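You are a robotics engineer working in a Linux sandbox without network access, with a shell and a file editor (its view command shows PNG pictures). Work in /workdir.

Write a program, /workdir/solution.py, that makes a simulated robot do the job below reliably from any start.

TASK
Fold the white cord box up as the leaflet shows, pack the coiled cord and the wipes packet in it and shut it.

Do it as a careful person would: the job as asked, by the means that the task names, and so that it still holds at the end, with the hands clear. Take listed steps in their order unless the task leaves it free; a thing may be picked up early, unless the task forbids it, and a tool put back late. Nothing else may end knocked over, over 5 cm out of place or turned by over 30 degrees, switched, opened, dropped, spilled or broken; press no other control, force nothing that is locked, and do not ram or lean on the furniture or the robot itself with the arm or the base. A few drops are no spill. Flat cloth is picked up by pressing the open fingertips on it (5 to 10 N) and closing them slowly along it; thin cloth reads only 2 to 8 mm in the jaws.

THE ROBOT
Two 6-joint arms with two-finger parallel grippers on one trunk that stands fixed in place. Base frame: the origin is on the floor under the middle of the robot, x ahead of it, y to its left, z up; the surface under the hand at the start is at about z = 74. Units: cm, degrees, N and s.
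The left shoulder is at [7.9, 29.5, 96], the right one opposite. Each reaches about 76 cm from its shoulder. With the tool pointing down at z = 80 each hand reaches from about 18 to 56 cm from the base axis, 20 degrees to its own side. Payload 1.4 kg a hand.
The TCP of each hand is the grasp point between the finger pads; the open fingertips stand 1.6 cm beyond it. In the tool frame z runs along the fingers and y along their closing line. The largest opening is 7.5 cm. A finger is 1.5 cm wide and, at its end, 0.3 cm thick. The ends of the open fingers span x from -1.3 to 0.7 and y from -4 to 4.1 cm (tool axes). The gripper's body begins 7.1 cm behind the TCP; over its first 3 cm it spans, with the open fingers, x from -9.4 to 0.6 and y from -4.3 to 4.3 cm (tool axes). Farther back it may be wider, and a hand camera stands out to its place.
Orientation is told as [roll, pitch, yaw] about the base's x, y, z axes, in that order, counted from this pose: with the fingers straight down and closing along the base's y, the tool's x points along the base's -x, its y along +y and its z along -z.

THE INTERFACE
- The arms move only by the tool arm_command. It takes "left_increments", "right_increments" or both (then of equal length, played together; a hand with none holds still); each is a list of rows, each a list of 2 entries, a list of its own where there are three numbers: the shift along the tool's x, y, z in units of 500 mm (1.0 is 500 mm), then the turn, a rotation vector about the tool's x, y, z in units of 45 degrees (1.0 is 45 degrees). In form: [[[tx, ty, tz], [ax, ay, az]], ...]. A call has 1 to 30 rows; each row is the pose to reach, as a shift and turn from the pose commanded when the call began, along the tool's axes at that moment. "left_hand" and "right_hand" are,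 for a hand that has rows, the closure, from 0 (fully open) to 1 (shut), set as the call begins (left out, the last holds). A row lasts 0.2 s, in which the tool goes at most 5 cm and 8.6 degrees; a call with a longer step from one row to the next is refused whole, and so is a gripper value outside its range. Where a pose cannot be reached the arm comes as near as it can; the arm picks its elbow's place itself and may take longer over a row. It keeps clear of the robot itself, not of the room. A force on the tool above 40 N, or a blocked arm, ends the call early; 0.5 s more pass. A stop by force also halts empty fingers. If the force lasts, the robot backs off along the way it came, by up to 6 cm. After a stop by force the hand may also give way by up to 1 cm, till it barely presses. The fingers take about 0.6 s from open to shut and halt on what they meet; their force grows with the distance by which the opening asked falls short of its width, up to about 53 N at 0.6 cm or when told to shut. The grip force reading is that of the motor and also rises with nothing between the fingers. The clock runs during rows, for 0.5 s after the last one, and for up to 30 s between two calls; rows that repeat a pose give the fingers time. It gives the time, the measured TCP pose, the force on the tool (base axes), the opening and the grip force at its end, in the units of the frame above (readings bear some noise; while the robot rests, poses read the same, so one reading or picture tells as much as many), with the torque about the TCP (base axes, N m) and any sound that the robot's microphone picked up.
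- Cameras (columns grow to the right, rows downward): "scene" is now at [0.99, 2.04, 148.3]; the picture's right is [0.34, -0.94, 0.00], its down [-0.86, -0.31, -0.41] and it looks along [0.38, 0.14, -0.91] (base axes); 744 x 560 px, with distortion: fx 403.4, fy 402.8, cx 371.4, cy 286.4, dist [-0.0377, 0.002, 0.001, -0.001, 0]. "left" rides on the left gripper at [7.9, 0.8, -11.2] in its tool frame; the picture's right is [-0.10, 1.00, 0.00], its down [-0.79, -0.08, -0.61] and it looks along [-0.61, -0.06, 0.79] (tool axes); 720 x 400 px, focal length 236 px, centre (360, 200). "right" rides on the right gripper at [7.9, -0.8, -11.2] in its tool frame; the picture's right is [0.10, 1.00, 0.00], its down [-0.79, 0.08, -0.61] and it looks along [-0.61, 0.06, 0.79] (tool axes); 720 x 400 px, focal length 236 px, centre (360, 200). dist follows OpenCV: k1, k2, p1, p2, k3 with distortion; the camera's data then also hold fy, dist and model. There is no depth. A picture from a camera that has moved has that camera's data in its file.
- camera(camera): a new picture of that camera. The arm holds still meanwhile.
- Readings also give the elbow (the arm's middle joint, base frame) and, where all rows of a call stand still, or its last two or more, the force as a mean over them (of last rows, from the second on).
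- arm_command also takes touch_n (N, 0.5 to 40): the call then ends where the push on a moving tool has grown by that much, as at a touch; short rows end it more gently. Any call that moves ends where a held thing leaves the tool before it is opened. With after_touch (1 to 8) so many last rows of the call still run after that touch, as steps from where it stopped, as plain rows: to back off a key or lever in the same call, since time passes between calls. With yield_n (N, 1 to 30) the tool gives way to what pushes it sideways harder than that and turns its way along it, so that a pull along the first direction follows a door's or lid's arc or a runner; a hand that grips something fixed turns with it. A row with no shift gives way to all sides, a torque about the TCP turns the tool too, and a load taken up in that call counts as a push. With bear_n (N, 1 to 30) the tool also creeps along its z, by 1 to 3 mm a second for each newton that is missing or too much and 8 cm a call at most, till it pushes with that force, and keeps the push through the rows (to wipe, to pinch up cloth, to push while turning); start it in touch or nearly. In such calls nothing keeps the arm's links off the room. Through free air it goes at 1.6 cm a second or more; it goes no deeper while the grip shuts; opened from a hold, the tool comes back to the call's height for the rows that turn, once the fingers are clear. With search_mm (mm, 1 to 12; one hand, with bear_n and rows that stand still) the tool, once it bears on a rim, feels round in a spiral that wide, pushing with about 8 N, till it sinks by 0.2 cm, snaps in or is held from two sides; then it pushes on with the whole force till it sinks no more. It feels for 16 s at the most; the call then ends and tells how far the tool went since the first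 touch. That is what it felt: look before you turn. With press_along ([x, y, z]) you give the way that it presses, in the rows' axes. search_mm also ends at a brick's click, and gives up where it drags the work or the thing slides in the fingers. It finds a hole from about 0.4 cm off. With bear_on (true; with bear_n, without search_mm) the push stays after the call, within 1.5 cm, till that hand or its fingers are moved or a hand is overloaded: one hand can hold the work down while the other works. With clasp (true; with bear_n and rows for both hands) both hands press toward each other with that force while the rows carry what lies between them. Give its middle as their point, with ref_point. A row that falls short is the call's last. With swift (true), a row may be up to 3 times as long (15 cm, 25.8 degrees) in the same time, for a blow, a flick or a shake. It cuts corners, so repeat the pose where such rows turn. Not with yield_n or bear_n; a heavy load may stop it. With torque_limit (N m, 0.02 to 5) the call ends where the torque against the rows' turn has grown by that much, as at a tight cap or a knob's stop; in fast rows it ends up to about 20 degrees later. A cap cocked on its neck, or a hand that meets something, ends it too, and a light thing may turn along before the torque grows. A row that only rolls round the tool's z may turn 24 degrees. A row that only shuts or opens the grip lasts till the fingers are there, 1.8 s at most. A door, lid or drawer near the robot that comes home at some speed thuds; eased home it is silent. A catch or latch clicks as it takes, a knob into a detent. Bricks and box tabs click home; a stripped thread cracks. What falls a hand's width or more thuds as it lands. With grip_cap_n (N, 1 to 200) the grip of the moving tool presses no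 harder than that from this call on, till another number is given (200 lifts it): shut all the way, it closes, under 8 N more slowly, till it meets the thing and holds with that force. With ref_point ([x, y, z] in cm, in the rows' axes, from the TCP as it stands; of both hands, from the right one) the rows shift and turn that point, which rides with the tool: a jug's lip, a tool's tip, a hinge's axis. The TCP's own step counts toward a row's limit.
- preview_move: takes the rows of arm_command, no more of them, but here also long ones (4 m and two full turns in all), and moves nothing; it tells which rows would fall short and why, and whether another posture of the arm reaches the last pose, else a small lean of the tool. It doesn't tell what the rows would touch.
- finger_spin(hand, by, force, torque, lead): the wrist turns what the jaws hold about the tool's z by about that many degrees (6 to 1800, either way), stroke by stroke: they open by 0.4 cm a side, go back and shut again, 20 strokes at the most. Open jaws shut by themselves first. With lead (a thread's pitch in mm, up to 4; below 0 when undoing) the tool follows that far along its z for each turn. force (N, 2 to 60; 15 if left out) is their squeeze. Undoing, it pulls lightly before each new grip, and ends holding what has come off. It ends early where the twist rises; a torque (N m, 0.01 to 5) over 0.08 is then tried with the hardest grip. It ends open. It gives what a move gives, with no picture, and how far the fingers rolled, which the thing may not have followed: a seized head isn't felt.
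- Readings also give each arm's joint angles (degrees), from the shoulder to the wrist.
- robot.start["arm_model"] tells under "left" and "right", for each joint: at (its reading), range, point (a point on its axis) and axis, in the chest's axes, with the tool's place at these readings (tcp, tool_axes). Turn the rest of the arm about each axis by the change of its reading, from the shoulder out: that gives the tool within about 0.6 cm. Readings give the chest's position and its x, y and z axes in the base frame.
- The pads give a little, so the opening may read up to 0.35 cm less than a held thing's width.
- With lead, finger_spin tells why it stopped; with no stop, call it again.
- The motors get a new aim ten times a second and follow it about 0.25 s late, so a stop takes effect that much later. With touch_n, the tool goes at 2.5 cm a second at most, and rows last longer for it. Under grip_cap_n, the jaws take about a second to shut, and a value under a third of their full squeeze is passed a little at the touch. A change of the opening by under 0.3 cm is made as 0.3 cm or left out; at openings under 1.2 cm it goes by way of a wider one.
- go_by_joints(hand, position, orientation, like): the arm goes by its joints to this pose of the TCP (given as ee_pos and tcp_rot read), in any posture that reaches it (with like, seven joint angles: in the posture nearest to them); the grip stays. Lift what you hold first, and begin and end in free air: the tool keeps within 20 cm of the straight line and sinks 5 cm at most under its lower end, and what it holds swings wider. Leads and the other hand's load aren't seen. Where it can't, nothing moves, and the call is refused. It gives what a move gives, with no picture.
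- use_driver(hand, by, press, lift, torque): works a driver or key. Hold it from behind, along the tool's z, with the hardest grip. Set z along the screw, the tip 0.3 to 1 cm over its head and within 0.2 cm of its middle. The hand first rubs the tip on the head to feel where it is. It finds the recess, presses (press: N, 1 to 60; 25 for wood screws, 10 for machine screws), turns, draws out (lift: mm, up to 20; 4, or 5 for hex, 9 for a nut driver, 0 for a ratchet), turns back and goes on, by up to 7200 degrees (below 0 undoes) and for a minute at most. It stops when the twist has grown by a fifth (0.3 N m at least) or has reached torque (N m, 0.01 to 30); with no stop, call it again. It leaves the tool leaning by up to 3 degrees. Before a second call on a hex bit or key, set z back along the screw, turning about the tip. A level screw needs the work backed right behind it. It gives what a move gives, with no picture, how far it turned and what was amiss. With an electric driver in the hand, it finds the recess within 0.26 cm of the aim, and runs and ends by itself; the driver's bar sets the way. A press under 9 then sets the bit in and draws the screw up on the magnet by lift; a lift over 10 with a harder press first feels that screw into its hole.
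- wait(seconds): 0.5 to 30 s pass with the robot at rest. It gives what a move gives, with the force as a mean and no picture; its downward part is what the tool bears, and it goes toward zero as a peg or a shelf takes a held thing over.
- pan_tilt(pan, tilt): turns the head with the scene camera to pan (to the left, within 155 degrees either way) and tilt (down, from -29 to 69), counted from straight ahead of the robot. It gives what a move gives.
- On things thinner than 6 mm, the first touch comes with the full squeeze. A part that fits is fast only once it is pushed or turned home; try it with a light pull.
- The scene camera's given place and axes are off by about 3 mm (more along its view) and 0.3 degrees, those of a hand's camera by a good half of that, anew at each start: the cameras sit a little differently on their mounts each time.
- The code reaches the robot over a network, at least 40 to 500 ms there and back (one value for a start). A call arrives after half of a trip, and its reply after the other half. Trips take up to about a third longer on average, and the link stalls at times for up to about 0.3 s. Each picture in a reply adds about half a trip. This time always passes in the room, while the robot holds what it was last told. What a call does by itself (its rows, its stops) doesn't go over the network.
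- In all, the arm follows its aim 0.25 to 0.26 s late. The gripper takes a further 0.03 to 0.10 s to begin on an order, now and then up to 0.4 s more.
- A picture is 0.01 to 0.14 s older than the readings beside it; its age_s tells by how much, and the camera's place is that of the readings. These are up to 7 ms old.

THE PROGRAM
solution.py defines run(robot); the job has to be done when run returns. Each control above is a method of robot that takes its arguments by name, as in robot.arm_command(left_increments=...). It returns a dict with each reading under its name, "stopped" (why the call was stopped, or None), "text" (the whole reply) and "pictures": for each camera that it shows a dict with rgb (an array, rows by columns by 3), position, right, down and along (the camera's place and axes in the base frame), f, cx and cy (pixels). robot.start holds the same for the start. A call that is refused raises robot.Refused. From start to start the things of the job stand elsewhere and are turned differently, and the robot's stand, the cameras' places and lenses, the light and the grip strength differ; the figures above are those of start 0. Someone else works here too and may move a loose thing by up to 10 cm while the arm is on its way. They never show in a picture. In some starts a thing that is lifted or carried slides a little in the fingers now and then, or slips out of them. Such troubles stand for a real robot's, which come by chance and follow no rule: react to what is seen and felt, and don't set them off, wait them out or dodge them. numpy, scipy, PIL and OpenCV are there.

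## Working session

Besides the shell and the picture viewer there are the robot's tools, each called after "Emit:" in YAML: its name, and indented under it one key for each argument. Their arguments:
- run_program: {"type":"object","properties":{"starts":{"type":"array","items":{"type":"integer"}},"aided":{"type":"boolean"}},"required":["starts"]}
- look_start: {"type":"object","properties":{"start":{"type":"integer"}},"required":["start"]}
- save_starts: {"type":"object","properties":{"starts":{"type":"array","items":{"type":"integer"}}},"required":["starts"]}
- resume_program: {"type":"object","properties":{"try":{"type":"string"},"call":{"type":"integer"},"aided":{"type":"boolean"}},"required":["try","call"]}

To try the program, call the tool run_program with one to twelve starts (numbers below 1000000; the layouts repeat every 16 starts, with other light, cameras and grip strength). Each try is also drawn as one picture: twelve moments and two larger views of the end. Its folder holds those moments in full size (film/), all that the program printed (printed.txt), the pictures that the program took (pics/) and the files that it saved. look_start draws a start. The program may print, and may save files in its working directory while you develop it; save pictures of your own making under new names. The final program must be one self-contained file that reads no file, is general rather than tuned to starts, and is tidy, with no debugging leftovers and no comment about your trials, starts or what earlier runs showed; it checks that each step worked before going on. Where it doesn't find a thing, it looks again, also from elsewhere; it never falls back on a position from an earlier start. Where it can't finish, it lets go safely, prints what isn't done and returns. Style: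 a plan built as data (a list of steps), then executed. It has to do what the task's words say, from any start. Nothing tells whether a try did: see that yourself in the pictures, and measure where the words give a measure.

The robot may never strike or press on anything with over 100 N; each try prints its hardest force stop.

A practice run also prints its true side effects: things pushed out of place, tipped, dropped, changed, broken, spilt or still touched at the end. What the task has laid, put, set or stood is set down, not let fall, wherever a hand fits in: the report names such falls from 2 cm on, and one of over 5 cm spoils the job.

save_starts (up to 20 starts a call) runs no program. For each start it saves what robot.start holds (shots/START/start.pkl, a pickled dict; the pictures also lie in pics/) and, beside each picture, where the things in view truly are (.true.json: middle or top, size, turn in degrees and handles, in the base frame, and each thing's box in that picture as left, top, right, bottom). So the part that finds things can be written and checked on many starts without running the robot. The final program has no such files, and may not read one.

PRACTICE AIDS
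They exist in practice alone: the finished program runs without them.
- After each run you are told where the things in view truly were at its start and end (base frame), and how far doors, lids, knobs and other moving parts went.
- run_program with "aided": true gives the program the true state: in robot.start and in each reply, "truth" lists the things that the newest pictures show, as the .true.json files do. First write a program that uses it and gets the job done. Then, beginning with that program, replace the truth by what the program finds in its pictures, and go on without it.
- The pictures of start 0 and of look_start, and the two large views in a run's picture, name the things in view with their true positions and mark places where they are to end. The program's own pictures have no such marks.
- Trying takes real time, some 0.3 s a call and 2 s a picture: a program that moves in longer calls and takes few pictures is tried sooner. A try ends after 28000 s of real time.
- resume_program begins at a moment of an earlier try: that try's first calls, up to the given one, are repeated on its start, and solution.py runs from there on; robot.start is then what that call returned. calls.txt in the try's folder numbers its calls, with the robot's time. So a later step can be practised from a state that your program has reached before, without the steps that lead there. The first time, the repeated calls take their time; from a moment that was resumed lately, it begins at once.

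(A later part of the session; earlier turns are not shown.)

```bash
cd /workdir && cat src/e_rig.py src/x_common.py head.py body.py mk.sh
```

```text
# ---------------------------------------------------------------- both arms and the cameras

def finger_pose(tip, rotation, offset=(0, 0, 0)):
    """Tool pose that puts the fingertips' middle (plus an offset in tool axes) at a point."""
    return pose(np.asarray(tip, float) - rotation @ (np.array([0, 0, TIP]) + offset), rotation)


class Spot:
    """A pose of the real fingers, and the force that they exert there."""

    def __init__(self, tool, push=(0, 0, 0)):
        self.pose = tool
        self.push = np.asarray(push, float)


class Rig:
    """Moves the real fingers to poses in the room, and takes pictures."""

    def __init__(self, robot):
        self.robot = robot
        self.arms = {side: Arm(side, robot.start) for side in HANDS}
        self.target = {side: arm.true_pose() for side, arm in self.arms.items()}
        self.reply = robot.start
        self.carrying = False               # whether it matters when a held thing leaves the jaws

    def take(self, reply):
        self.reply = reply
        for arm in self.arms.values():
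            arm.read(reply)

    def send(self, commands, grips=None, **options):
        """Play lists of nominal poses, one list a hand."""
        count = max(len(rows) for rows in commands.values())
        rows = {side: poses + poses[-1:] * (count - len(poses)) for side, poses in commands.items()}
        last = {side: self.arms[side].command for side in rows}
        fine = {side: [] for side in rows}
        for i in range(count):
            parts = {side: between(last[side], rows[side][i], 4.8, 8.2) for side in rows}
            for side, part in parts.items():
                fine[side] += part + part[-1:] * (max(map(len, parts.values())) - len(part))
                last[side] = rows[side][i]
        while any(fine.values()):
            call = dict(options)
            for side, poses in fine.items():
                steps = [inverse(self.arms[side].command) @ row for row in poses[:30]]
                call[side + "_increments"] = [[(step[:3, 3] / 50).tolist(), (to_rotvec(step[:3, :3]) / 45).tolist()]
                                              for step in steps]
                if grips and side in grips:
                    call[side + "_hand"] = float(np.clip(1 - grips[side] / 7.5, 0, 1))
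                self.arms[side].command = poses[:30][-1]
            self.take(self.robot.arm_command(**call))
            stopped = self.reply["stopped"] or next((line for line in self.reply["text"].split("\n") if "out of reach" in line), None)
            if not stopped:
                fine = {side: poses[30:] for side, poses in fine.items()}
                continue
            reset = HANDS if self.reply["stopped"] else list(fine)
            fine = {side: fine.get(side, [self.arms[side].command] * 30) for side in reset}
            for side in reset:
                self.arms[side].command = self.arms[side].reading
            if "left the tool" not in stopped or self.carrying:
                for side in reset:
                    arm = self.arms[side]
                    arm.aim, arm.lead, arm.push = arm.q.copy(), np.zeros(6), np.zeros(3)
                    self.target[side] = arm.true_pose()
                raise Failure("a move was cut short: " + stopped)
            row = int(re.search(r"row (\d+)", stopped).group(1))
            return self.send({side: poses[row - 1:] if side in commands else poses[:1] for side, poses in fine.items()}, grips, **options)

    def move(self, ways, grips=None, step=2.5, swing=6.0, rest=0, **options):
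        """Take each hand through its list of spots. grips: opening in cm, set as the move begins."""
        commands = {}
        for side, way in ways.items():
            arm, last = self.arms[side], self.target[side]
            path, pushes = [], [arm.push]
            for spot in way:
                part = between(last, spot.pose, step, swing)
                part += part[-1:] * (int(np.linalg.norm(spot.push - pushes[-1]) / 3) + 1 - len(part))
                path += part
                pushes += list(np.linspace(pushes[-1], spot.push, len(part) + 1)[1:])
                last = spot.pose
            commands[side] = arm.commands(path, pushes[1:])
            commands[side] += commands[side][-1:] * rest
            self.target[side] = last
        self.send(commands, grips, **options)

    def grip(self, grips, **options):
        """Open or shut the fingers, and wait till they have come to rest."""
        for _ in range(6):
            before = {side: self.arms[side].width for side in grips}
            self.send({side: [self.arms[side].command] * 3 for side in grips}, grips, **options)
            widths = {side: self.arms[side].width for side in grips}
            if all(abs(widths[side] - grips[side]) < 0.35 or abs(widths[side] - before[side]) < 0.05 for side in grips):
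                break

    def settle(self, *sides, within=0.08):
        """In free air, nudge the joints till the fingertips are at their target."""
        for _ in range(5):
            off = [side for side in sides if np.linalg.norm(self.tip_error(side)) > within]
            if not off:
                break
            self.send({side: [self.arms[side].correct()] * 2 for side in off})

    def force_to(self, side, tool, grip=None, limit=18, within=0.2, rounds=4):
        """Take the fingertips to a pose against the card's spring, pushing as hard as it takes. Tells if they got there."""
        arm = self.arms[side]
        push = arm.push
        for _ in range(rounds):
            self.move({side: [Spot(tool, push)]}, None if grip is None else {side: grip}, step=0.5)
            error = self.tip_error(side)
            if np.linalg.norm(error) < within:
                return True
            more = -1.5 * np.linalg.solve(np.linalg.inv(arm.tip_stiffness()) + 0.03 * np.eye(3), error)
            push = push + more * min(1, 4 / np.linalg.norm(more))
            push *= min(1, limit / np.linalg.norm(push))
        return False

    def press_to(self, side, tool, grip=None, limit=18, within=0.2, rounds=4):
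        """Take the fingertips to a pose against the card's spring, pushing as hard as it takes. Tells if they got there."""
        arm = self.arms[side]
        self.move({side: [Spot(tool, arm.push)]}, None if grip is None else {side: grip}, step=0.5)
        for _ in range(rounds):
            if np.linalg.norm(self.tip_error(side)) < within:
                return True
            self.send({side: [arm.adapt(limit)] * 2})
            print('      ', self.tip_error(side).round(2), arm.push.round(1))
        return np.linalg.norm(self.tip_error(side)) < within

    def tip_error(self, side):
        return apply(self.arms[side].true_pose(), (0, 0, TIP)) - apply(self.target[side], (0, 0, TIP))

    def view(self, camera):
        return View(self.robot.camera(camera=camera)["pictures"][camera])

    def sight(self, side, points, coarse=True):
        """Take a hand picture of known edge points in the room and keep it as a sighting of that hand."""
        arm = self.arms[side]
        self.take(self.robot.wait(seconds=0.5))
        view = self.view(side)
        mount = inverse(arm.reading) @ view.pose
        guess = arm.seen_pose(arm.q, arm.play, arm.error)
        x, information, agreeing = fit_edges(
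            view, lambda x: view.project(points, guess @ small_pose(x) @ mount),
            np.array([4, 4, 4, 1, 1, 1.0]), (30, 20, 10, 5, 3, 2) if coarse else (10, 5, 3, 2))
        if agreeing < 40:
            return None
        covariance = 4 * np.linalg.inv(information) + np.diag([0.12, 0.12, 0.12, 0.05, 0.05, 0.05]) ** 2
        arm.sightings.append((arm.q, arm.play, guess @ small_pose(x), np.linalg.cholesky(np.linalg.inv(covariance)).T))
        arm.learn()
        return x


import pickle, time
np.set_printoptions(precision=2, suppress=True, linewidth=200)
SHORT={'left side':'Ls','right side':'Rs','left front ear':'Lf','right front ear':'Rf','left back ear':'Lb','right back ear':'Rb','front wall':'F','wall top':'T','inner wall':'I','back wall':'B','lid':'D','left lid wing':'Lw','right lid wing':'Rw','lid flap':'P'}
QUIET=set()
def truth_box(truth):
    T={t['name'][15:]:t for t in truth if t['name'].startswith('white cord box')}
    a=[];b=[]
    for n,p in (('left side',(0,8.42)),('right side',(0,-8.42)),('front wall',(-6.27,0)),('back wall',(6.23,0))):
        if n in T: a.append(p);b.append(T[n]['pivot'][:2])
    a.append((0,0));b.append(T['']['centre'][:2])
    a=np.array(a);b=np.array(b);A=a-a.mean(0);B=b-b.mean(0)
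    yaw=np.degrees(np.arctan2((A[:,0]*B[:,1]-A[:,1]*B[:,0]).sum(),(A*B).sum()))
    c=b.mean(0)-turn((0,0,1),yaw)[:2,:2]@a.mean(0)
    return c[0],c[1],yaw
def tell(rig,label=''):
    tr=rig.reply.get('truth')
    s=label
    if tr:
        T={t['name'][15:]:t for t in tr if t['name'].startswith('white cord box')}
        s+=' | '+' '.join('%s%.0f'%(SHORT[n],T[n]['now']) for n in SHORT if n in T and abs(T[n]['now'])>1.5 and n not in QUIET)
        if '' in T: s+=' | %.1f %.1f %.1f y%.1f t%s'%(*T['']['centre'],truth_box(tr)[2],T['']['tilt'])
    print(s)
def hand(rig,side,box):
    a=rig.arms[side]
    return '%s tip %s err %s F %s w %.2f'%(side[0],apply(inverse(box)@a.true_pose(),(0,0,TIP)),box[:3,:3].T@rig.tip_error(side),a.force.round(0),a.width)
def calibrate(rig,robot):
    rig.move({s:[Spot(pose((30,35*SIGN[s],100),DOWN))] for s in HANDS},{s:7.5 for s in HANDS},step=4)
    rig.take(robot.pan_tilt(pan=3,tilt=60))
    rig.view('scene');rig.take(robot.wait(seconds=0.5))
    x,y,yaw=truth_box(rig.reply['truth']); box=flat_pose(x,y,yaw,TABLE_Z)
    pts=apply(box,rim_points({}))
    for side in HANDS:
        s=SIGN[side]
        for i,(tip,o) in enumerate((((2,6,9),(0,0,0)),((6,10,4),(-35,0,0)),((-3,9,4),(-25,-10,-40)),((2,2,4),(-20,0,30)),((-4,3,4),(-10,-15,0)),((9,6,4),(-10,-20,-20)))):
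            rig.move({side:[Spot(box@finger_pose((tip[0],s*tip[1],tip[2]),rpy(s*o[0],o[1],s*o[2])))]},step=4)
            print(side,rig.sight(side,pts,coarse=i<1))
        print(rig.arms[side].error)
        rig.move({side:[Spot(box@finger_pose((0,s*16,12),DOWN))]},{side:0},step=4)
    rig.view('scene')
    return box
def save_state(rig,box):
    pickle.dump((rig.arms,rig.target,box),open('state.pkl','wb'))
class Counted:
    def __init__(s,robot,n=0): s.r=robot;s.n=n;s.start=robot.start;s.Refused=robot.Refused
    def __getattr__(s,k):
        f=getattr(s.r,k)
        def g(**kw):
            s.n+=1
            r=f(**kw)
            for l in r['text'].split('\n'):
                if re.search('sound|heard|click|thud|crack|microph',l): print('   SOUND',s.n,l[:150])
            if r.get('stopped'): print('   STOP',s.n,r['stopped'][:110])
            return r
        return g
def checkpoint(rig,name,extra):
    rig.take(rig.robot.wait(seconds=0.5))
    st=dict(arms={s:a.__dict__ for s,a in rig.arms.items()},target=rig.target,extra=extra,n=rig.robot.n)
    pickle.dump(st,open('ck_%s.pkl'%name,'wb'))
def restore(robot):
    import base64,zlib
    st=pickle.loads(zlib.decompress(base64.b64decode(STATE)))
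    rig=Rig.__new__(Rig);rig.robot=Counted(robot,st['n']);rig.arms={};rig.target=st['target'];rig.reply=robot.start;rig.carrying=False
    for s,d in st['arms'].items():
        rig.arms[s]=Arm.__new__(Arm);rig.arms[s].push=np.zeros(3);rig.arms[s].__dict__.update(d)
    return rig,st['extra']
def note(job,side=None,label=""):
    rig=job.rig
    tell(rig,label+('' if side is None else ' %s %s F%s w%.1f'%(side[0],job.tip(side).round(1),rig.arms[side].force.round(0),rig.arms[side].width)))
def true_locate(self):
    self.rig.view('scene');self.rig.take(self.rig.robot.wait(seconds=0.5))
    self.box=flat_pose(*truth_box(self.rig.reply['truth']),TABLE_Z)
if not hasattr(Job,'locate'): Job.locate=true_locate
def ang(job):
    return {t['name'][15:]:t['now'] for t in job.rig.reply['truth'] if 'now' in t and t['name'].startswith('white cord box')}
def ck(job,name):
    checkpoint(job.rig,name,{k:v for k,v in job.__dict__.items() if k!='rig'});note(job,None,'['+name+']')
def run(robot):
    if STATE: rig,extra=restore(robot)
    else:
        rig=Rig(Counted(robot));extra=calibrate(rig,rig.robot)
    job=Job(rig)
    if isinstance(extra,dict): job.__dict__.update(extra)
    else: job.box=extra
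    try: exp(job)
    except Failure as e: print('FAIL',e);note(job)
def prev(job,side,*spots):
    arm=job.rig.arms[side];rows=[];seed=arm.aim
    for sp in spots:
        q,miss=arm.joints_for(job.spot(side,*sp).pose,seed);seed=q
        if miss>0.2: return 'K'
        st=inverse(arm.command)@arm.chain(q)[0]
        rows.append([(st[:3,3]/50).tolist(),(to_rotvec(st[:3,:3])/45).tolist()])
    t=job.rig.robot.preview_move(**{side+'_increments':rows})['text']
    import re
    m=re.findall(r'short by ([\d.]+) cm',t)
    return ('B' if 'body' in t else 'O' if 'other' in t else 'x')+m[-1] if m else 'ok'
def thing(job,name):
    job.rig.view('scene');job.rig.take(job.rig.robot.wait(seconds=0.5))
    t=[t for t in job.rig.reply['truth'] if t['name']==name][0];print(name,t['centre'],t['yaw'],t['tilt']);return t
def exp(job):
    QUIET.update(['left back ear','right back ear','left front ear','right front ear'])
    self=job;side='left'
    QUIET.update(['left side','right side','front wall','wall top','inner wall'])
    job.shut(41)
    self.rise(side,20);self.locate();note(self)
    self.rig.robot.wait(seconds=30);self.locate();note(self)
# mk.sh [checkpoint file]
cat src/a_geom.py src/b_arm.py src/c_card.py src/d_see.py src/e_rig.py src/f_job.py src/x_common.py head.py body.py > solution.py
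python3 - "$1" <<'P'
import sys,base64,zlib,pickle
f=sys.argv[1]
if f:
    b=open(f,'rb').read();print('resume at call',pickle.loads(b)['n'])
    open('solution.py','a').write('\nSTATE=%r\n'%base64.b64encode(zlib.compress(b)))
else: open('solution.py','a').write('\nSTATE=None\n')
P
python3 -c "import solution"
```

```bash
cd /workdir && cat src/f_job.py
```

```text
# ---------------------------------------------------------------- the job
# Moves are written for the left hand, in the box frame; for the right hand they are mirrored.

OTHER = {"left": "right", "right": "left"}
MIRROR = np.diag([1.0, -1.0, 1.0])
FAR_CORNER = (-0.6, -0.17, 0)               # of the shut fingertips, in tool axes


def lean(roll=0, pitch=0, yaw=0):
    """Fingers down, then yawed, pitched (below 0: pointing ahead) and rolled (below 0: pointing inward)."""
    return turn((1, 0, 0), roll) @ turn((0, 1, 0), pitch) @ turn((0, 0, 1), yaw) @ DOWN


def polar(radius, degrees):
    return radius * np.array([np.cos(np.radians(degrees)), np.sin(np.radians(degrees))])


def steps(first, last, spacing):
    return np.linspace(first, last, int(np.ceil(abs(last - first) / spacing)) + 1)


def finger_corners(depth, opening=0.0):
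    """Corners of the last depth cm of the fingers, from the middle of their tips, in tool axes."""
    return np.array([(x, s * (opening / 2 + 0.17 + 0.185 * h), -h)
                     for h in (0, depth) for x in (0.65, -0.6 - h) for s in (1, -1)])


class Job:
    def __init__(self, rig):
        self.rig = rig
        self.box = None
        self.quarters = 0
        self.angles = {}

    # ------------------------------------------------------------ moving

    @property
    def frame(self):
        """The box frame, turned by quarters so that its first axis points away from the robot."""
        return self.box @ flat_pose(0, 0, -90 * self.quarters)

    def spot(self, side, tip, rotation, push=(0, 0, 0), offset=(0, 0, 0)):
        flip = np.eye(3) if side == "left" else MIRROR
        return Spot(self.frame @ finger_pose(flip @ tip, flip @ rotation @ flip, flip @ offset), self.frame[:3, :3] @ flip @ push)

    def go(self, side, *way, **options):
        """way: (tip, rotation[, push[, offset]]) for each spot."""
        self.rig.move({side: [self.spot(side, *spot) for spot in way]}, **options)

    def go_both(self, *way, **options):
        self.rig.move({side: [self.spot(side, *spot) for spot in way] for side in HANDS}, **options)

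    def tip(self, side, offset=(0, 0, 0)):
        """Where the fingertips are, in the hand's own (mirrored) box frame."""
        flip = np.eye(3) if side == "left" else MIRROR
        return flip @ apply(inverse(self.frame) @ self.rig.arms[side].true_pose(), flip @ offset + (0, 0, TIP))

    def ease(self, side):
        self.rig.move({side: [Spot(self.rig.target[side])]})

    def rise(self, side, height):
        """Stop pushing and go straight up till the fingertips are this high over the table."""
        self.ease(side)
        target = self.rig.target[side]
        up = max(0.0, TABLE_Z + height - apply(target, (0, 0, TIP))[2])
        self.follow(side, [self.within_reach(side, pose((0, 0, up)) @ target)], step=1.5)

    def withdraw(self, side, distance=8):
        """Stop pushing and draw the fingers back along themselves."""
        self.ease(side)
        self.follow(side, [self.within_reach(side, self.rig.target[side] @ pose((0, 0, -distance)))], step=1.5)

    def within_reach(self, side, tool):
        """The pose, leant about the fingertips toward the shoulder as far as it takes to reach it."""
        tip = apply(tool, (0, 0, TIP))
        axis = np.cross(tip - self.rig.arms[side].points[0], (0, 0, 1))
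        for angle in range(0, 40, 2):
            leant = hinge_pose(tip, axis, angle) @ tool
            if self.reachable(side, leant):
                return leant
        raise Failure("the %s arm cannot reach %s" % (side, np.round(tip)))

    def reach_down(self, side, tool, opening, height=6):
        """Come down on a pose from above, with the fingers open."""
        self.rise(side, 8)
        self.follow(side, [self.within_reach(side, pose((0, 0, height)) @ tool), tool], grips={side: opening})
        self.rig.settle(side, within=0.2)

    def hold(self, side, u, v, rotation, force=20, height=7):
        """Press the card to the table with the shut fingertips."""
        self.rise(side, height)
        self.go(side, ((u, v, height), rotation), ((u, v, 2), rotation), grips={side: 0})
        self.go(side, ((u, v, 0.2), rotation), step=0.5)
        self.go(side, ((u, v, 0.3), rotation, (0, 0, -force)))

    # ------------------------------------------------------------ folding

    def carry_blank(self, goal):
        """Clasp the flat blank by its two side edges and set it down at the goal."""
        u, v, upright, push = 4.0, 13.27, lean(-5), (0, -8, 0)
        self.go_both(((u, v + 1, 7), upright), ((u, v + 1, 1.5), upright), grips={side: 0 for side in HANDS})
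        self.rig.settle(*HANDS, within=0.2)
        self.go_both(((u, v + 0.7, 0), upright, (0, 0, -2)), ((u, v, 0), upright, (0, -8, -2)), ((u, v, 1.2), upright, push), step=0.4)
        ways = {side: [] for side in HANDS}
        for self.box in between(self.box, goal, 0.8, 2):
            for side in HANDS:
                ways[side].append(self.spot(side, (u, v, 1.2), upright, push))
        self.rig.move(ways)
        self.go_both(((u, v, 0.3), upright, push), ((u, v + 0.3, 0.3), upright), ((u, v + 1, 0.6), upright), step=0.4)
        self.go_both(((u, v + 1, 7), upright))
        self.locate()

    def pry_side(self, side):
        """Lift the side's cut edge by friction, and turn a fingertip in under it."""
        u, v, push = 4.0, 13.1, (0, -8, 0)
        slant = turn((0, 0, 1), -20)
        self.rise(side, 7)
        self.go(side, ((u, v + 1.5, 7), slant @ DOWN, (0, 0, 0), FAR_CORNER),
                ((u, v + 1, 2), slant @ DOWN, (0, 0, 0), FAR_CORNER), grips={side: 0})
        self.rig.settle(side, within=0.2)
        self.go(side, ((u, v + 0.6, 0), slant @ DOWN, (0, 0, -2), FAR_CORNER),
                ((u, v, 0), slant @ DOWN, (0, -8, -2), FAR_CORNER),
                ((u, v, 2), slant @ DOWN, push, FAR_CORNER), step=0.4)
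        note(self, side)
        self.go(side, ((u, v, 2), slant @ lean(0, -30), push, FAR_CORNER),
                ((u, v, 2), slant @ lean(-36, -30), push, FAR_CORNER),
                ((u, v, 2), lean(-36, -30), push, FAR_CORNER),
                ((u, v, 2), lean(-50, -30), push, FAR_CORNER), swing=3)
        note(self, side)
        self.go(side, ((u - 2, v - 0.5, 1.8), lean(-56, -25), (0, -6, 0), FAR_CORNER),
                ((u - 5, v - 1.5, 1.3), lean(-60, -10), (0, -4, 0), FAR_CORNER),
                ((0, v - 2.3, 1.0), lean(-60), (0, -3, 0)),
                ((1, v - 2.3, 1.0), lean(-60)), step=0.4, swing=3)
        note(self, side)

    def fold_side(self, side):
        other = OTHER[side]
        if other + " side" in self.angles:
            self.hold(other, 4.0, 7.5, lean(), 14)
        else:
            self.hold(other, 4.5, 12.8, lean(-10), 14)
        self.pry_side(side)
        self.hold(other, 0, 2, lean(-20))
        self.locate()
        note(self, side)

        def at(angle, force):
            v, w = polar(3.3, angle) + polar(0.45, angle - 90)
            return (0, 8.42 + v, max(0.15 + w, 0.3)), lean(-55 + angle / 15), (0, *polar(force, angle + 90))
        self.go(side, *[at(angle, 5) for angle in steps(15, 145, 10)], step=0.6)
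        note(self, side)
        self.rig.robot.wait(seconds=15)
        self.go(side, *[at(angle, 0) for angle in steps(135, 55, 10)], step=0.8)
        self.angles[side + " side"] = 80
        self.rise(side, 7)

    def reachable(self, side, tool):
        arm = self.rig.arms[side]
        return arm.joints_for(tool, arm.aim)[1] < 0.1

    def follow(self, side, tools, **options):
        self.rig.move({side: [Spot(tool) for tool in tools]}, **options)

    def ear_grip(self, name, angle, side_angle=86, hand_angle=0, flipped=False):
        """The tool pose that pinches an ear from above. Flipped, the fingers' sloping edges face its hinge."""
        wall, end, _ = name.split()
        ahead, outward = 1 if end == "back" else -1, SIGN[wall]
        hand_angle = max(angle, hand_angle)
        axes, panel = (self.box @ panel_poses({wall + " side": side_angle, name: a})[name] for a in (hand_angle, angle))
        radial, up = ahead * axes[:3, 0], outward * axes[:3, 1]
        tilt = 5 if flipped else np.interp(hand_angle, (100, 160), (0, 15))
        rotation = np.c_[-radial, np.cross(up, radial), -up] @ turn((0, 1, 0), tilt) @ turn((0, 0, 1), 180 * flipped)
        return finger_pose(apply(panel, (ahead * 10.1, outward * (10.7 if flipped else 10.1), CARD / 2)), rotation)

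    def fold_ear(self, side, name, flipped=False):
        """Pinch an ear and turn it far round, for it springs half way back."""
        def at(angle, hand_angle=0):
            return self.ear_grip(name, angle, 86, hand_angle, flipped)
        above = pose((0, 0, 6))
        self.rise(side, 8)
        first = next(angle for angle in range(0, 60, 3)
                     if all(self.reachable(side, tool) for tool in (above @ at(0, angle), at(0, angle), at(angle))))
        self.follow(side, [above @ at(60), above @ at(0, first), at(0, first)], grips={side: 5})
        self.rig.settle(side, within=0.2)
        self.follow(side, [at(first)], grips={side: 0}, step=0.4, rest=3, grip_cap_n=200)
        note(self, side, 'pinched %d' % first)
        self.follow(side, [at(angle) for angle in steps(first, 120, 8)])
        last = next(angle for angle in range(165, 120, -3) if self.reachable(side, at(angle)))
        self.follow(side, [at(angle) for angle in steps(120, last, 8)])
        self.rig.robot.wait(seconds=10)
        note(self, side, 'last %d' % last)
        self.follow(side, [at(angle) for angle in steps(last, 84 if 'front' in name else 93, 8)])
        self.rig.grip({side: 2.5})
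        self.rise(side, 8)
        self.angles[name] = 92
        note(self, side)

    def fold_back_ear(self, side):
        self.hold(OTHER[side], 16, 6.5, lean(-25), 16)
        self.locate()
        self.fold_ear(side, side + " back ear")

    def fold_front_ears(self):
        self.hold("left", 0, 15, lean(-20), 16)
        self.locate()
        self.fold_ear("right", "left front ear")
        self.fold_ear("right", "right front ear", flipped=True)

    def take_by_side(self, side, wall, u, flipped=False):
        """Pinch a standing side wall from above; gives the tool's pose in the box frame."""
        panel = panel_poses({wall + " side": 86})[wall + " side"]
        along, up = panel[:3, 0], SIGN[wall] * panel[:3, 1]
        rotation = np.c_[-along, np.cross(up, along), -up] @ turn((0, 0, 1), 180 * flipped) @ turn((0, 1, 0), -15)
        grip = finger_pose(apply(panel, (u, SIGN[wall] * 10.4, CARD / 2)), rotation)
        self.reach_down(side, self.box @ grip, 3.5)
        self.rig.grip({side: 0}, grip_cap_n=200)
        note(self, side, "took")
        return grip

    def slide_box(self, goal):
        self.rise("left", 12)
        self.go("left", ((0, 24, 14), lean()))
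        self.locate()
        grip = self.take_by_side("right", "right", 0)
        self.follow("right", [pose((0, 0, 0.4)) @ box @ grip for box in [self.box] + between(self.box, goal, 1.5, 4)], step=1.5)
        note(self, "right")
        self.follow("right", [goal @ grip], step=0.8)
        self.rig.grip({"right": 3})
        self.rise("right", 8)
        self.quarters = round(np.degrees(np.arctan2(goal[1, 0], goal[0, 0])) / 90)
        self.locate()

    def roll_front_wall(self):
        side = "right"
        self.rise(side, 8)
        self.go(side, ((2, 19, 8), lean(-30)), ((2, 19, 2.5), lean(-52)), grips={side: 0})
        self.rise("left", 8)
        self.locate()
        grip = self.take_by_side("left", "right", 2.0, flipped=True)
        tilts = [self.box @ hinge_pose(np.array([0, 8.42, 0]), (1, 0, 0), -angle) @ grip for angle in steps(0, 16, 4)]
        self.follow("left", tilts)
        note(self, side, 'lifted')
        self.go(side, ((2, 17, 1.0), lean(-52)), ((2, 14, 1.0), lean(-52)), step=1.0)
        note(self, side, 'under')
        self.follow("left", tilts[:0:-1])
        self.rig.grip({"left": 3})
        self.hold("left", -1.5, 1.5, lean(-25), height=8)
        self.locate()
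        note(self, side, 'held')

    def roll2(self):
        side = "right"

        def rising(angle):
            y, w = polar(8.6, angle) + polar(0.4, angle - 90)
            return (0, 6.27 + y, 0.15 + w), lean(np.interp(angle, (15, 60, 85), (-50, -32, -5))), (0, *polar(2, angle + 90))
        self.go(side, *[rising(angle) for angle in steps(15, 83, 8)], step=0.8)
        note(self, side, 'up')

        def rolling(front, top, inner):
            """The leading fingertip on the inner wall, and the opening at which the other one backs the front wall."""
            u, _, w = apply(panel_poses({"front wall": front, "wall top": top, "inner wall": inner})["inner wall"], (-15.1, 0, -0.1))
            opening = 6.75 + u if top + inner > 110 else 5.8
            return self.spot(side, (0, -u, w - 0.3 * min(1, top / 60)), lean(-3), (0, 0, 0), (0, -opening / 2 - 0.1, 0)).pose, opening
        self.rig.move({side: [Spot(rolling(82, 5, 5)[0], self.rig.arms[side].push)]}, {side: 5.8}, step=0.8)
        note(self, side, 'open')
        for state in ((92, 15, 10), (92, 35, 12), (92, 55, 13), (91, 70, 12), (91, 82, 10), 0, (88, 70, 8), (78, 60, 4), (68, 55, 2), (75, 62, 4), (83, 75, 9), (85, 86, 12), (86, 92, 14), (88, 92, 25), (88, 92, 40), (88, 92, 55), (88, 92, 66)):
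            if not state:
                self.rig.robot.wait(seconds=10)
                continue
            ok = self.rig.force_to(side, *rolling(*state), limit=14, within=0.25)
            note(self, side, '%s %d %s' % (state, ok, self.rig.arms[side].push.round(0)))
        ck(self, 'rolled')
        for opening, z in ((1.8, 1.8), (1.4, 1.8), (1.1, 1.8), (1.1, 1.2), (0.8, 1.2), (0.8, 0.6)):
            ok = self.rig.force_to(side, self.spot(side, (0, 5.93, z), lean()).pose, opening, limit=20)
            note(self, side, '%s %s %d %s' % (opening, z, ok, self.rig.arms[side].push.round(0)))
        self.ease(side)
        self.rig.grip({side: 3})
        note(self, side, 'opened')
        self.rise(side, 12)
        note(self, side, 'free')

    def take_by_front(self, side="right"):
        grip = inverse(self.box) @ self.spot(side, (0, 5.9, 2.0), lean()).pose
        self.reach_down(side, self.box @ grip, 4)
        self.rig.grip({side: 0}, grip_cap_n=20)
        note(self, side, "took")
        return grip

    def raise_lid(self, goal):
        side = "left"
        self.locate()
        grip = self.take_by_front()
        self.follow("right", [pose((0, 0, 0.3)) @ box @ grip for box in [self.box] + between(self.box, goal, 1.5, 4)], step=1.5)
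        self.box = goal
        self.rise(side, 8)
        self.go(side, ((0, 30, 8), lean(-30)), ((0, 29, 2.5), lean(-50)), grips={side: 0})
        tilts = [self.box @ hinge_pose(np.array([-6.4, 0, 0]), (0, 1, 0), -angle) @ grip for angle in steps(0, 10, 3)]
        self.follow("right", tilts)
        note(self, side, 'tilted')
        self.go(side, ((0, 27, 1.0), lean(-50)), ((0, 24, 1.0), lean(-50)), step=1.0)
        self.follow("right", tilts[:0:-1])
        self.rig.grip({"right": 3.5}, grip_cap_n=200)
        self.hold("right", -1.5, -1, lean(-20), height=8)
        self.locate()
        note(self, side, 'held')

        def rising(angle, force=1.5):
            y, w = polar(17.6, angle) + polar(0.4, angle - 90)
            return (0, 6.23 + y, 0.15 + w), lean(np.interp(angle, (10, 60, 95), (-50, -45, -35))), (0, *polar(force, angle + 90))
        self.go(side, *[rising(angle) for angle in steps(8, 97, 5)], step=1.2)
        note(self, side, 'up')
        self.rig.robot.wait(seconds=15)
        self.go(side, *[rising(angle, 0) for angle in steps(92, 42, 5)], step=1.2)
        note(self, side, 'back')

    def wing_grip(self, wall, angle, back, hand_angle=0):
        name, outward = wall + " lid wing", SIGN[wall]
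        hand_angle = max(angle, hand_angle)
        axes, panel = (self.box @ panel_poses({"back wall": back, name: a})[name] for a in (hand_angle, angle))
        radial, up = outward * axes[:3, 1], axes[:3, 0]
        rotation = np.c_[-radial, np.cross(up, radial), -up] @ turn((0, 1, 0), np.interp(hand_angle, (100, 160), (0, 12)))
        return finger_pose(apply(panel, (18.6, outward * 10.4, CARD / 2)), rotation)

    def fold_wing(self, wall, rest):
        side, name = "left", wall + " lid wing"

        def at(angle, back=65, hand_angle=0):
            return self.wing_grip(wall, angle, back, hand_angle)
        behind = pose((0, 0, -7))
        first = next(angle for angle in range(0, 60, 3)
                     if all(self.reachable(side, tool) for tool in (at(0, rest, angle) @ behind, at(0, rest, angle), at(angle, rest))))
        self.follow(side, [self.rig.target[side] @ pose((0, 0, -4))])
        self.follow(side, [at(0, rest, 70) @ pose((0, 0, -9)), at(0, rest, first) @ behind, at(0, rest, first)], grips={side: 6})
        self.rig.settle(side, within=0.2)
        note(self, side, 'at')
        self.follow(side, [at(first, rest)], grips={side: 0}, step=0.4, rest=3, grip_cap_n=200)
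        note(self, side, 'pinched %d' % first)
        self.follow(side, [at(angle, np.interp(angle, (first, 90), (rest, 65))) for angle in steps(first, 120, 8)])
        last = next(angle for angle in range(153, 120, -3) if self.reachable(side, at(angle)))
        self.follow(side, [at(angle) for angle in steps(120, last, 8)])
        self.rig.robot.wait(seconds=15)
        note(self, side, 'last %d' % last)
        self.follow(side, [at(angle, np.interp(angle, (88, last), (rest, 65))) for angle in steps(last, 88, 8)])
        self.rig.grip({side: 3})
        self.follow(side, [self.rig.target[side] @ pose((0, 0, -5))])
        note(self, side)

    def flap_grip(self, angle, back):
        panel = self.box @ panel_poses({"back wall": back, "lid flap": angle})["lid flap"]
        up, across = panel[:3, 0], panel[:3, 1]
        return finger_pose(apply(panel, (23.9, 0, CARD / 2)), np.c_[across, np.cross(across, up), -up])

    def fold_flap(self, rest):
        side = "left"
        at = self.flap_grip
        self.follow(side, [at(30, rest) @ pose((0, 0, -8)), at(0, rest) @ pose((0, 0, -5)), at(0, rest)], grips={side: 5})
        self.rig.settle(side, within=0.2)
        self.rig.grip({side: 0}, grip_cap_n=200)
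        note(self, side, 'pinched')
        for a, b in ((40, 40), (80, 32), (102, 26)):
            self.follow(side, [at(a, b)], step=1, swing=4)
            note(self, side, '%d' % a)
        self.follow(side, [at(80, 32), at(58, rest)], step=1, swing=4)
        self.rig.grip({side: 3})
        self.follow(side, [self.rig.target[side] @ pose((0, 0, -5))])
        note(self, side)

    def shut(self, rest):
        side = "left"
        self.go("right", ((-3.5, 7, 9), lean(-58)), ((-3.5, 5.85, 6), lean(-58)), grips={"right": 0})
        self.rig.settle("right", within=0.15)
        self.go("right", ((-3.5, 5.85, 5.1), lean(-58)), ((-3.5, 5.85, 5.1), lean(-58), (0, 0, -8)), step=0.4)
        note(self, "right", 'holder')

        def at(back, lid, flap, roll, lift=-0.35):
            """The leading fingertip on the flap, and the opening at which the other one is on the lid."""
            poses = panel_poses({"back wall": back, "lid": lid, "lid flap": flap})
            point = apply(poses["lid flap"], (25.6, 0, -lift))
            across = np.array([np.cos(np.radians(roll)), 0, np.sin(np.radians(roll))])
            inside = apply(inverse(poses["lid"]), point)[2]
            opening = min(6, inside / -(poses["lid"][:3, 2] @ across)) if flap > 90 else 5.5
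            return self.spot(side, (0, point[0], point[2]), lean(roll), (0, 0, 0), (0, -opening / 2, 0)).pose, opening
        self.follow(side, [at(rest, 0, 58, -45, 4)[0], at(rest, 0, 58, -45, 0.5)[0]], grips={side: 5.5})
        for state in ((55, 0, 55, -35), (62, 3, 60, -28), (68, 4, 72, -24), (72, 5, 88, -22), (80, 7, 97, -20),
                      (89, 12, 100, -14), (90, 24, 102, -6), (90, 36, 104, 2), (90, 48, 106, 9),
                      (89, 56, 110, 13), (88, 64, 112, 15), (87, 70, 112, 15), (87, 75, 108, 15)):
            tool, opening = at(*state)
            self.rig.press_to(side, tool, opening, limit=10)
            note(self, side, '%s %s' % (state[:3], self.rig.tip_error(side).round(1)))
        ck(self, 'in')

        def on_lid(angle, radius, roll):
            u, _, w = apply(panel_poses({"back wall": 90, "lid": angle})["lid"], (10.92 + radius, 0, 0))
            return self.spot(side, (0, u, w), lean(roll), (0, 0, 0), (0, opening / 2, 0)).pose
        for state in ((78, 6.6, 8), (82, 7.2, 0), (86, 7.4, -6), (91, 7.5, -12)):
            self.rig.move({side: [Spot(on_lid(*state), (0, 0, -4))]}, step=0.6)
            note(self, side, '%s %s' % (state, self.rig.tip_error(side).round(1)))
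            if state[0] == 82:
                self.withdraw("right", 8)
        self.rig.move({side: [Spot(on_lid(*state), (0, 0, -5))]})
        ck(self, 'down')
        self.ease(side)
        for angle in (85, 70):
            self.follow(side, [on_lid(angle, 7.5, -12)], step=0.5)
            note(self, side, str(angle))

    def shift_box(self, goal):
        self.withdraw("right", 10)
        self.locate()
        grip = self.take_by_front()
        self.follow("right", [pose((0, 0, 0.3)) @ box @ grip for box in [self.box] + between(self.box, goal, 1.5, 4)], step=1.5)
        self.follow("right", [goal @ grip])
        self.rig.grip({"right": 3.5}, grip_cap_n=200)
        self.rise("right", 8)
        self.locate()

    def take_thing(self, side, tool, opening):
        self.reach_down(side, tool, opening)
        self.rig.grip({side: 0}, grip_cap_n=12)
        note(self, side, "took")
        self.rise(side, 8)

    def put_thing(self, side, tool, opening):
        self.follow(side, [self.within_reach(side, pose((0, 0, 7)) @ tool)])
        self.follow(side, [tool], step=1.0)
        self.rig.grip({side: opening})
        self.rise(side, 8)
```

```bash
cd /workdir && cat t1.py t2.py mos.py; ls runs | tail -60; ls old old/*
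```

```text
import pickle,json,time
from per import *
np.set_printoptions(precision=2,suppress=True,linewidth=200)
def truth(s,cam='scene'): return {t['name']:t for t in json.load(open(f'shots/{s}/pics/000_{cam}.true.json'))['things']}
tiles=[]
for s in range(16):
    st=pickle.load(open(f'shots/{s}/start.pkl','rb'));tr=truth(s)
    t0=time.time();v=View(st['pictures']['scene'])
    r=search_box(v,{},(38,5),range(-180,180,6));t1=time.time()
    b=tr['white cord box'];out='%2d %s %.1fs '%(s,v.brown.round(0),t1-t0)
    if r:
        out+='box %s %.1f '%(r[0][:2,3]-b['centre'][:2],(heading(r[0])-b['yaw']-90+180)%360-180)
        T=Table(v,r[0]);out+='tab %.0f %.0f %.0f %.0f '%(T.near,T.far,T.right,T.left)
    c=find_cord(v)
    out+=' cord %s'%(None if c is None else c[:2,3]-tr['coiled cord']['centre'][:2] if 'coiled cord' in tr else '?')
    t1=time.time();w=find_wipes(v,T.margin()>-1)
    out+=' wipes %s %.1fs'%(None if w is None else (w[:2,3]-tr['wipes packet']['centre'][:2],round((heading(w)-tr['wipes packet']['yaw']+90)%180-90)) if 'wipes packet' in tr else '?',time.time()-t1)
    print(out)
    im=np.zeros(MAP.shape,np.uint8)
    for m,col in ((v.mat,(120,80,50)),(v.white,(220,220,220)),(v.teal,(0,255,200)),(v.blue,(0,0,255))): im[v.from_above(m)>.5]=col
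    tiles.append(im[::-1,::-1])
cv2.imwrite('v/a.png',np.vstack([np.hstack(tiles[i:i+4]) for i in range(0,16,4)])[...,::-1])
import pickle,json,time,glob
from per import *
from PIL import Image
np.set_printoptions(precision=2,suppress=True,linewidth=200)
def load(f,brown=None):
    p=json.load(open(f+'.json'));p['rgb']=np.array(Image.open(f+'.png').convert('RGB'));v=View(p,brown);v.rgb=p['rgb'];return v
SH={'left side':'Ls','right side':'Rs','left front ear':'Lf','right front ear':'Rf','left back ear':'Lb','right back ear':'Rb','front wall':'F','wall top':'T','inner wall':'I','back wall':'B','lid':'D','left lid wing':'Lw','right lid wing':'Rw','lid flap':'P'}
LG={v:k for k,v in SH.items()}
def A(**k): return {LG[a]:b for a,b in k.items()}
def show(v,box,ang,sc=3):
    o=Outline(box,ang,v.pose[:3,3]);d=v.project(o.points(box,ang));n=edge_normals(d);off,f=v.find_edges(d[0],n,o.ridge,2)
    c=d[0].mean(0).astype(int)-(110,100)
    im=cv2.resize(v.rgb[c[1]:c[1]+200,c[0]:c[0]+220],None,fx=sc,fy=sc,interpolation=cv2.INTER_CUBIC)
    for p,ok,r in zip(d[0],f&(abs(off)<1.3),o.ridge):
        cv2.circle(im,tuple(((p-c+.5)*sc-.5).round().astype(int)),1,((0,255,0) if not r else (0,200,255)) if ok else (255,0,0),-1)
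    return im
if __name__=='__main__':
    print([load(f[:-4]).brown.round().astype(int).tolist() for f in sorted(glob.glob('runs/009_start4/pics/*left.png'))])
    S=A(Ls=82,Rs=82);BE={**S,**A(Lb=92,Rb=92)};FE={**BE,**A(Lf=88,Rf=88)};FW={**FE,**A(Ls=89,Rs=89,F=89,T=82,I=98)}
    cases=[('035_start4/pics/151',S,['Ls','Rs','Rb','Lb']),('035_start4/pics/174',{**S,**A(Rb=92)},['Rb','Lb']),('038_start4/pics/232',BE,['Rb','Lb','Rf','Lf']),('038_start4/pics/254',BE,['Rs','Ls','Rf','Lf','Lb','Rb']),('038_start4/pics/303',FE,['Rf','Lf','F']),('040_start4/pics/326',FE,['Rf','Lf','F']),('049_start4/pics/424',FW,['F','B']),('052_start4/pics/510',{**FW,**A(B=46,D=0,Lw=88,Rw=88,P=50)},['B','Lw','Rw','P']),('057_start4/pics/594',{**FW,**A(B=88,D=92,Lw=88,Rw=88,P=88)},['D','B'])]
    T=[]
    for f,ang,names in cases:
        v=load('runs/'+f+'_scene');t0=time.time()
        r=search_box(v,ang,(33,0),range(-30,121,6));t1=time.time()
        if r is None: print(f,'none');continue
        box,a=r;o=Outline(box,a,v.pose[:3,3])
        print(f[:3],f[-3:],box[:2,3],'%.1f'%heading(box),' '.join('%s%.0f'%(SH[k],x) for k,x in a.items()),support(v,v.project(o.points(box,a)),o.ridge),len(o.ridge),'scan',{n:scan_fold(v,box,a,LG[n]) for n in names},'%.1f %.1f'%(t1-t0,time.time()-t1))
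        T.append(show(v,box,a))
    while len(T)%3: T.append(T[0]*0)
    cv2.imwrite('v/a.png',np.vstack([np.hstack(T[i:i+3]) for i in range(0,len(T),3)])[...,::-1])
import sys,glob
from PIL import Image,ImageDraw
# usage: mos.py cols scale files...
cols=int(sys.argv[1]);sc=float(sys.argv[2]);F=sys.argv[3:]
ims=[]
for f in F:
    im=Image.open(f).convert('RGB')
    if im.size==(720,400): im=im.rotate(180)
    im=im.resize((int(im.width*sc),int(im.height*sc)),Image.LANCZOS); ImageDraw.Draw(im).text((3,3),f.split('/')[-1],fill=(255,255,0)); ims.append(im)
w=max(i.width for i in ims);rows=[ims[k:k+cols] for k in range(0,len(ims),cols)]
H=sum(max(i.height for i in r) for r in rows)
out=Image.new('RGB',(w*cols,H));y=0
for r in rows:
    for k,i in enumerate(r): out.paste(i,(k*w,y))
    y+=max(i.height for i in r)
out.save('/workdir/v/a.png')
002_start4
003_start14
004_start30
005_start4
006_start4
007_start4
007_start7
008_start4
009_start4
010_start4
011_start4
012_start4
013_start4
014_start4
015_start4
016_start4
017_start4
018_start4
019_start4
020_start4
021_start4
022_start4
023_start4
024_start4
025_start4
026_start4
027_start4
028_start4
029_start4
030_start4
031_start4
032_start4
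033_start4
034_start4
035_start4
036_start4
037_start4
038_start4
039_start4
040_start4
041_start4
042_start4
043_start4
044_start4
045_start4
046_start4
047_start4
048_start4
049_start4
050_start4
051_start4
052_start4
053_start4
054_start4
055_start4
056_start4
057_start4
old:
src_v1

old/src_v1:
a_geom.py
b_arm.py
c_card.py
d_see.py
e_rig.py
f_job.py
x_common.py
```

```bash
cd /workdir && tail -3 runs/057_start4/calls.txt | cut -c1-200; ls runs/057_start4 runs/057_start4/pics | head -30; python3 mos.py 2 0.9 runs/035_start4/pics/174_scene.png runs/038_start4/pics/254_scene.png runs/049_start4/pics/424_scene.png runs/052_start4/pics/510_scene.png
```

```text
524 916.4 s wait
525 916.4 s camera
526 917.5 s wait
runs/057_start4:
calls.txt
ck_down.pkl
ck_in.pkl
film
film.png
pics
printed.txt
solution.py

runs/057_start4/pics:
591_scene.json
591_scene.png
594_scene.json
594_scene.png
```

View /workdir/v/a.png

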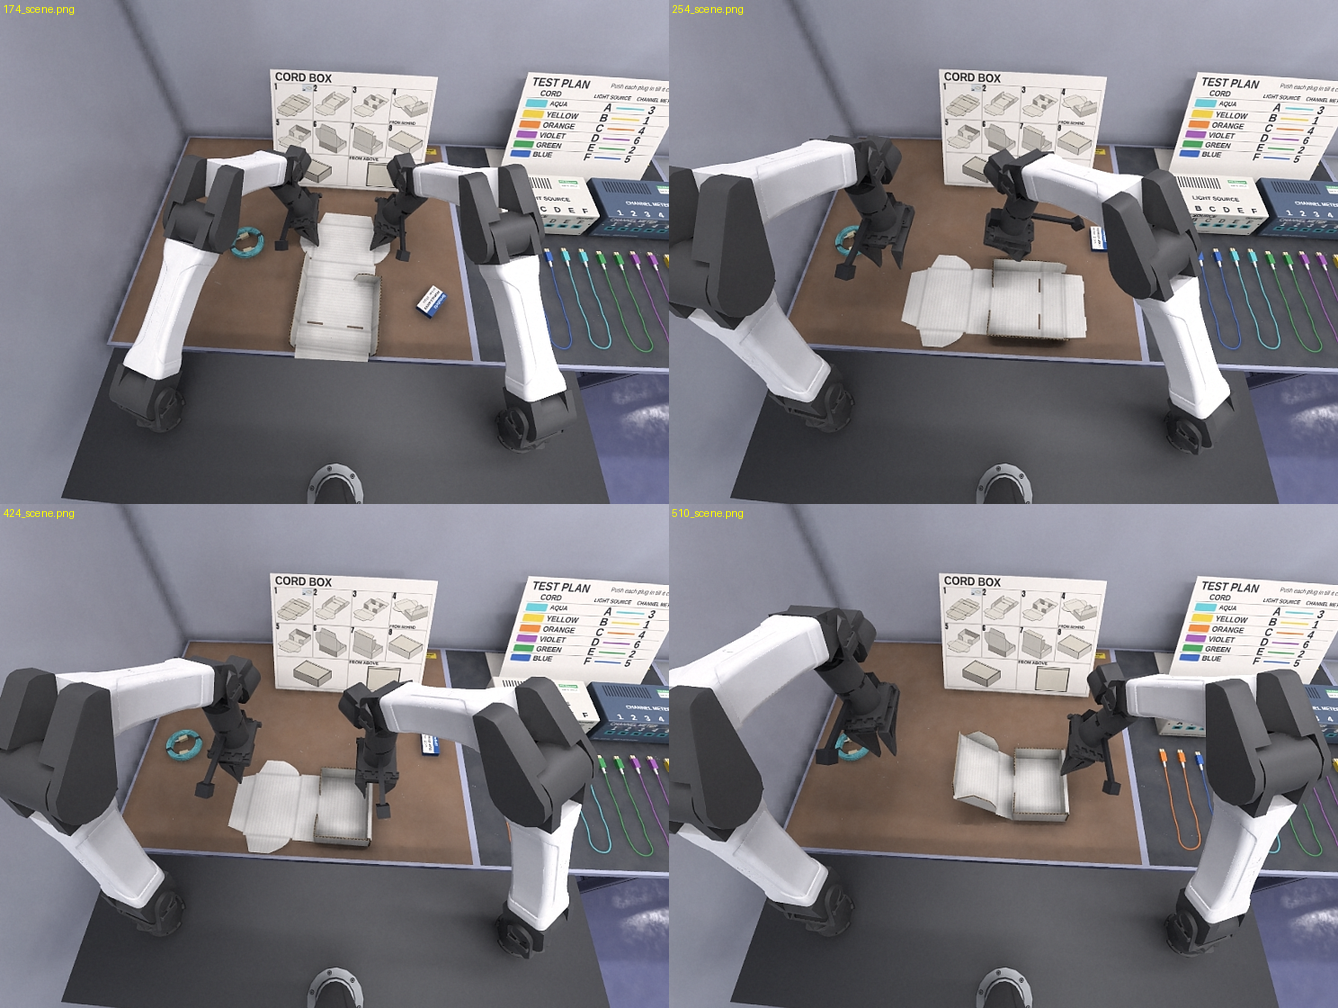

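```bash
cd /workdir && for r in 032 035 038 040 047 048 049 050 051 052; do echo "=== $r"; sed -n '/^def exp/,/^STATE/p' runs/${r}_start4/solution.py | grep -v '^STATE' | grep -v QUIET | cut -c1-220; done
```

```text
=== 032
def exp(job):
    job.locate()
    job.carry_blank(flat_pose(33,0,0,TABLE_Z));ck(job,'placed')
    job.fold_side('left');ck(job,'ls')
    job.fold_side('right');ck(job,'rs')
    job.fold_ears('right');ck(job,'re')
    job.fold_ears('left');ck(job,'le')

=== 035
def exp(job):
    job.fold_back_ear('right')
    job.fold_back_ear('left');ck(job,'be')
    job.carry(flat_pose(33,4,90,TABLE_Z));ck(job,'turned')
    job.fold_front_ears();ck(job,'fe')
    job.roll_front_wall();ck(job,'under')
    job.roll2();ck(job,'fw')

=== 038
def exp(job):
    t=thing(job,'wipes packet');yaw=(t['yaw']+70)%180-70
    job.take_thing('right',finger_pose((*t['centre'][:2],74.4),lean(0,0,yaw)),6.5)
    job.put_thing('right',finger_pose((52,-22,74.4),lean()),6.5)
    t=thing(job,'coiled cord')
    job.take_thing('left',finger_pose((t['centre'][0],t['centre'][1]+3.8,74.3),lean()),4)
    job.put_thing('left',finger_pose((48,46,74.3),lean()),4)
    thing(job,'wipes packet');thing(job,'coiled cord');ck(job,'parked')
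    job.slide_box(flat_pose(33,-1,90,TABLE_Z));ck(job,'turned')
    job.fold_front_ears();ck(job,'fe')
    job.roll_front_wall();ck(job,'under')
    job.roll2();ck(job,'fw')

=== 040
def exp(job):
    job.fold_front_ears();ck(job,'fe')
    job.roll_front_wall();ck(job,'under')
    job.roll2();ck(job,'fw')

=== 047
def exp(job):
    self=job;side='right'
    self.rig.move({'left':[Spot(self.rig.target['left']@pose((0,0,-8)))]},step=1);self.go('left',((0,20,12),lean()))
    note(self,side,'alone')
    for opening, z in ((2.2,2.5),(1.8, 2.5), (1.4, 2.5), (1.1, 2.5), (1.1, 1.8), (1.1, 1.2), (0.8, 1.2), (0.8, 0.6)):
        ok = self.rig.force_to(side, self.spot(side, (0, 6.45-opening/2, z), lean()).pose, opening, limit=20)
        note(self, side, '%s %s %d %s g%.0f' % (opening, z, ok, self.rig.arms[side].push.round(0),self.rig.reply['right_grasp_force']))
    self.ease(side)
    self.rig.grip({side: 3})
    note(self, side, 'opened')
    self.rise(side, 12)
    note(self, side, 'free')

=== 048
def exp(job):
    self=job;side='right'
    self.rig.move({'left':[Spot(self.rig.target['left']@pose((0,0,-8)))]},step=1);self.go('left',((0,20,12),lean()))
    for opening, z in ((2.2,2.5),(1.8, 2.5), (1.4, 2.5), (1.1, 2.5), (0.8, 2.5),(0.8,1.8), (0.8, 1.2), (0.8, 0.6)):
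        ok = self.rig.force_to(side, self.spot(side, (0, 6.45-opening/2, z), lean()).pose, opening, limit=15)
        note(self, side, '%s %s %d %s g%.0f' % (opening, z, ok, self.rig.arms[side].push.round(0),self.rig.reply['right_grasp_force']))
    self.ease(side)
    self.rig.grip({side: 3})
    self.rise(side, 8);ck(job,'fw')
    job.raise_lid(flat_pose(38,-6,90,TABLE_Z));ck(job,'lid')
    job.fold_wing('right',ang(job)['back wall']);ck(job,'rw')
    job.fold_wing('left',ang(job)['back wall']);ck(job,'lw')

=== 049
def exp(job):
    self=job;side='right'
    a=self.rig.arms['left'];a.command=a.reading;a.push=np.zeros(3)
    self.withdraw('left');self.go('left',((0,20,12),lean()))
    print(self.rig.tip_error('left'))
    self.rig.robot.go_by_joints(hand='left',position=list(a.command[:3,3]),orientation=list(to_rpy(a.command[:3,:3])))
    self.go('left',((0,21,12),lean()))
    print(self.rig.tip_error('left'))
    for opening, z in ((2.2,2.5),(1.4, 2.5), (0.8, 2.5),(0.8,1.8), (0.8, 1.2)):
        ok = self.rig.force_to(side, self.spot(side, (0, 6.45-opening/2, z), lean()).pose, opening, limit=15)
        note(self, side, '%s %s %d %s g%.0f' % (opening, z, ok, self.rig.arms[side].push.round(0),self.rig.reply['right_grasp_force']))
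    self.ease(side)
    self.rig.grip({side: 3})
    self.rise(side, 8);ck(job,'fw')
    job.raise_lid(flat_pose(38,-6,90,TABLE_Z));ck(job,'lid')
    job.fold_wing('right',ang(job)['back wall']);ck(job,'rw')
    job.fold_wing('left',ang(job)['back wall']);ck(job,'lw')

=== 050
def exp(job):
    self=job;side='left'
    job.fold_wing('left',ang(job)['back wall']);ck(job,'lw')
    self.withdraw('right');self.hold('right',-1.5,0,lean(-35),height=8);self.locate()
    def rising(angle, force=1.5):
        y, w = polar(14.6, angle) + polar(0.4, angle - 90)
        return (0, 6.23 + y, 0.15 + w), lean(np.interp(angle, (10, 60, 95), (-60, -60, -45))), (0, *polar(force, angle + 90))
    self.go(side,((0,26,16),lean(-30)),((0,27,8),lean(-70)),((0,19,8.5),lean(-75)),grips={side:0})
    self.go(side,((0,15,10.5),lean(-70)),*[rising(a) for a in steps(60,96,6)],step=1)
    note(self,side,'up')
    for i in range(4): self.rig.take(self.rig.robot.wait(seconds=30));note(self,side)
    self.go(side,*[rising(a,0) for a in steps(90,60,6)],((0,15,10.5),lean(-70)),((0,19,8.5),lean(-75)),((0,27,8),lean(-70)),((0,26,16),lean(-30)),step=1)
    note(self,side,'back')
    self.rig.take(self.rig.robot.wait(seconds=30));note(self,side)
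    job.fold_flap(ang(job)['back wall']);ck(job,'flap')

=== 051
def exp(job):
    self=job;side='left'
    self.withdraw('right');self.hold('right',-1.5,-0.8,lean(-28),height=8);self.locate()
    job.fold_flap(ang(job)['back wall']);ck(job,'flap')
    job.squeeze_flap(ang(job)['back wall']);ck(job,'sq')
    job.locate()
    job.shut(ang(job)['back wall'])

=== 052
def exp(job):
    self=job;side='left'
    self.go('left',((-3,30,20),lean(-10)))
    job.shift_box(flat_pose(33,3,90,TABLE_Z));ck(job,'moved')
    self.hold('right',-1.5,-0.8,lean(-28),height=8);self.locate()
    job.squeeze_flap(ang(job)['back wall']);ck(job,'sq')
    job.shut()
```

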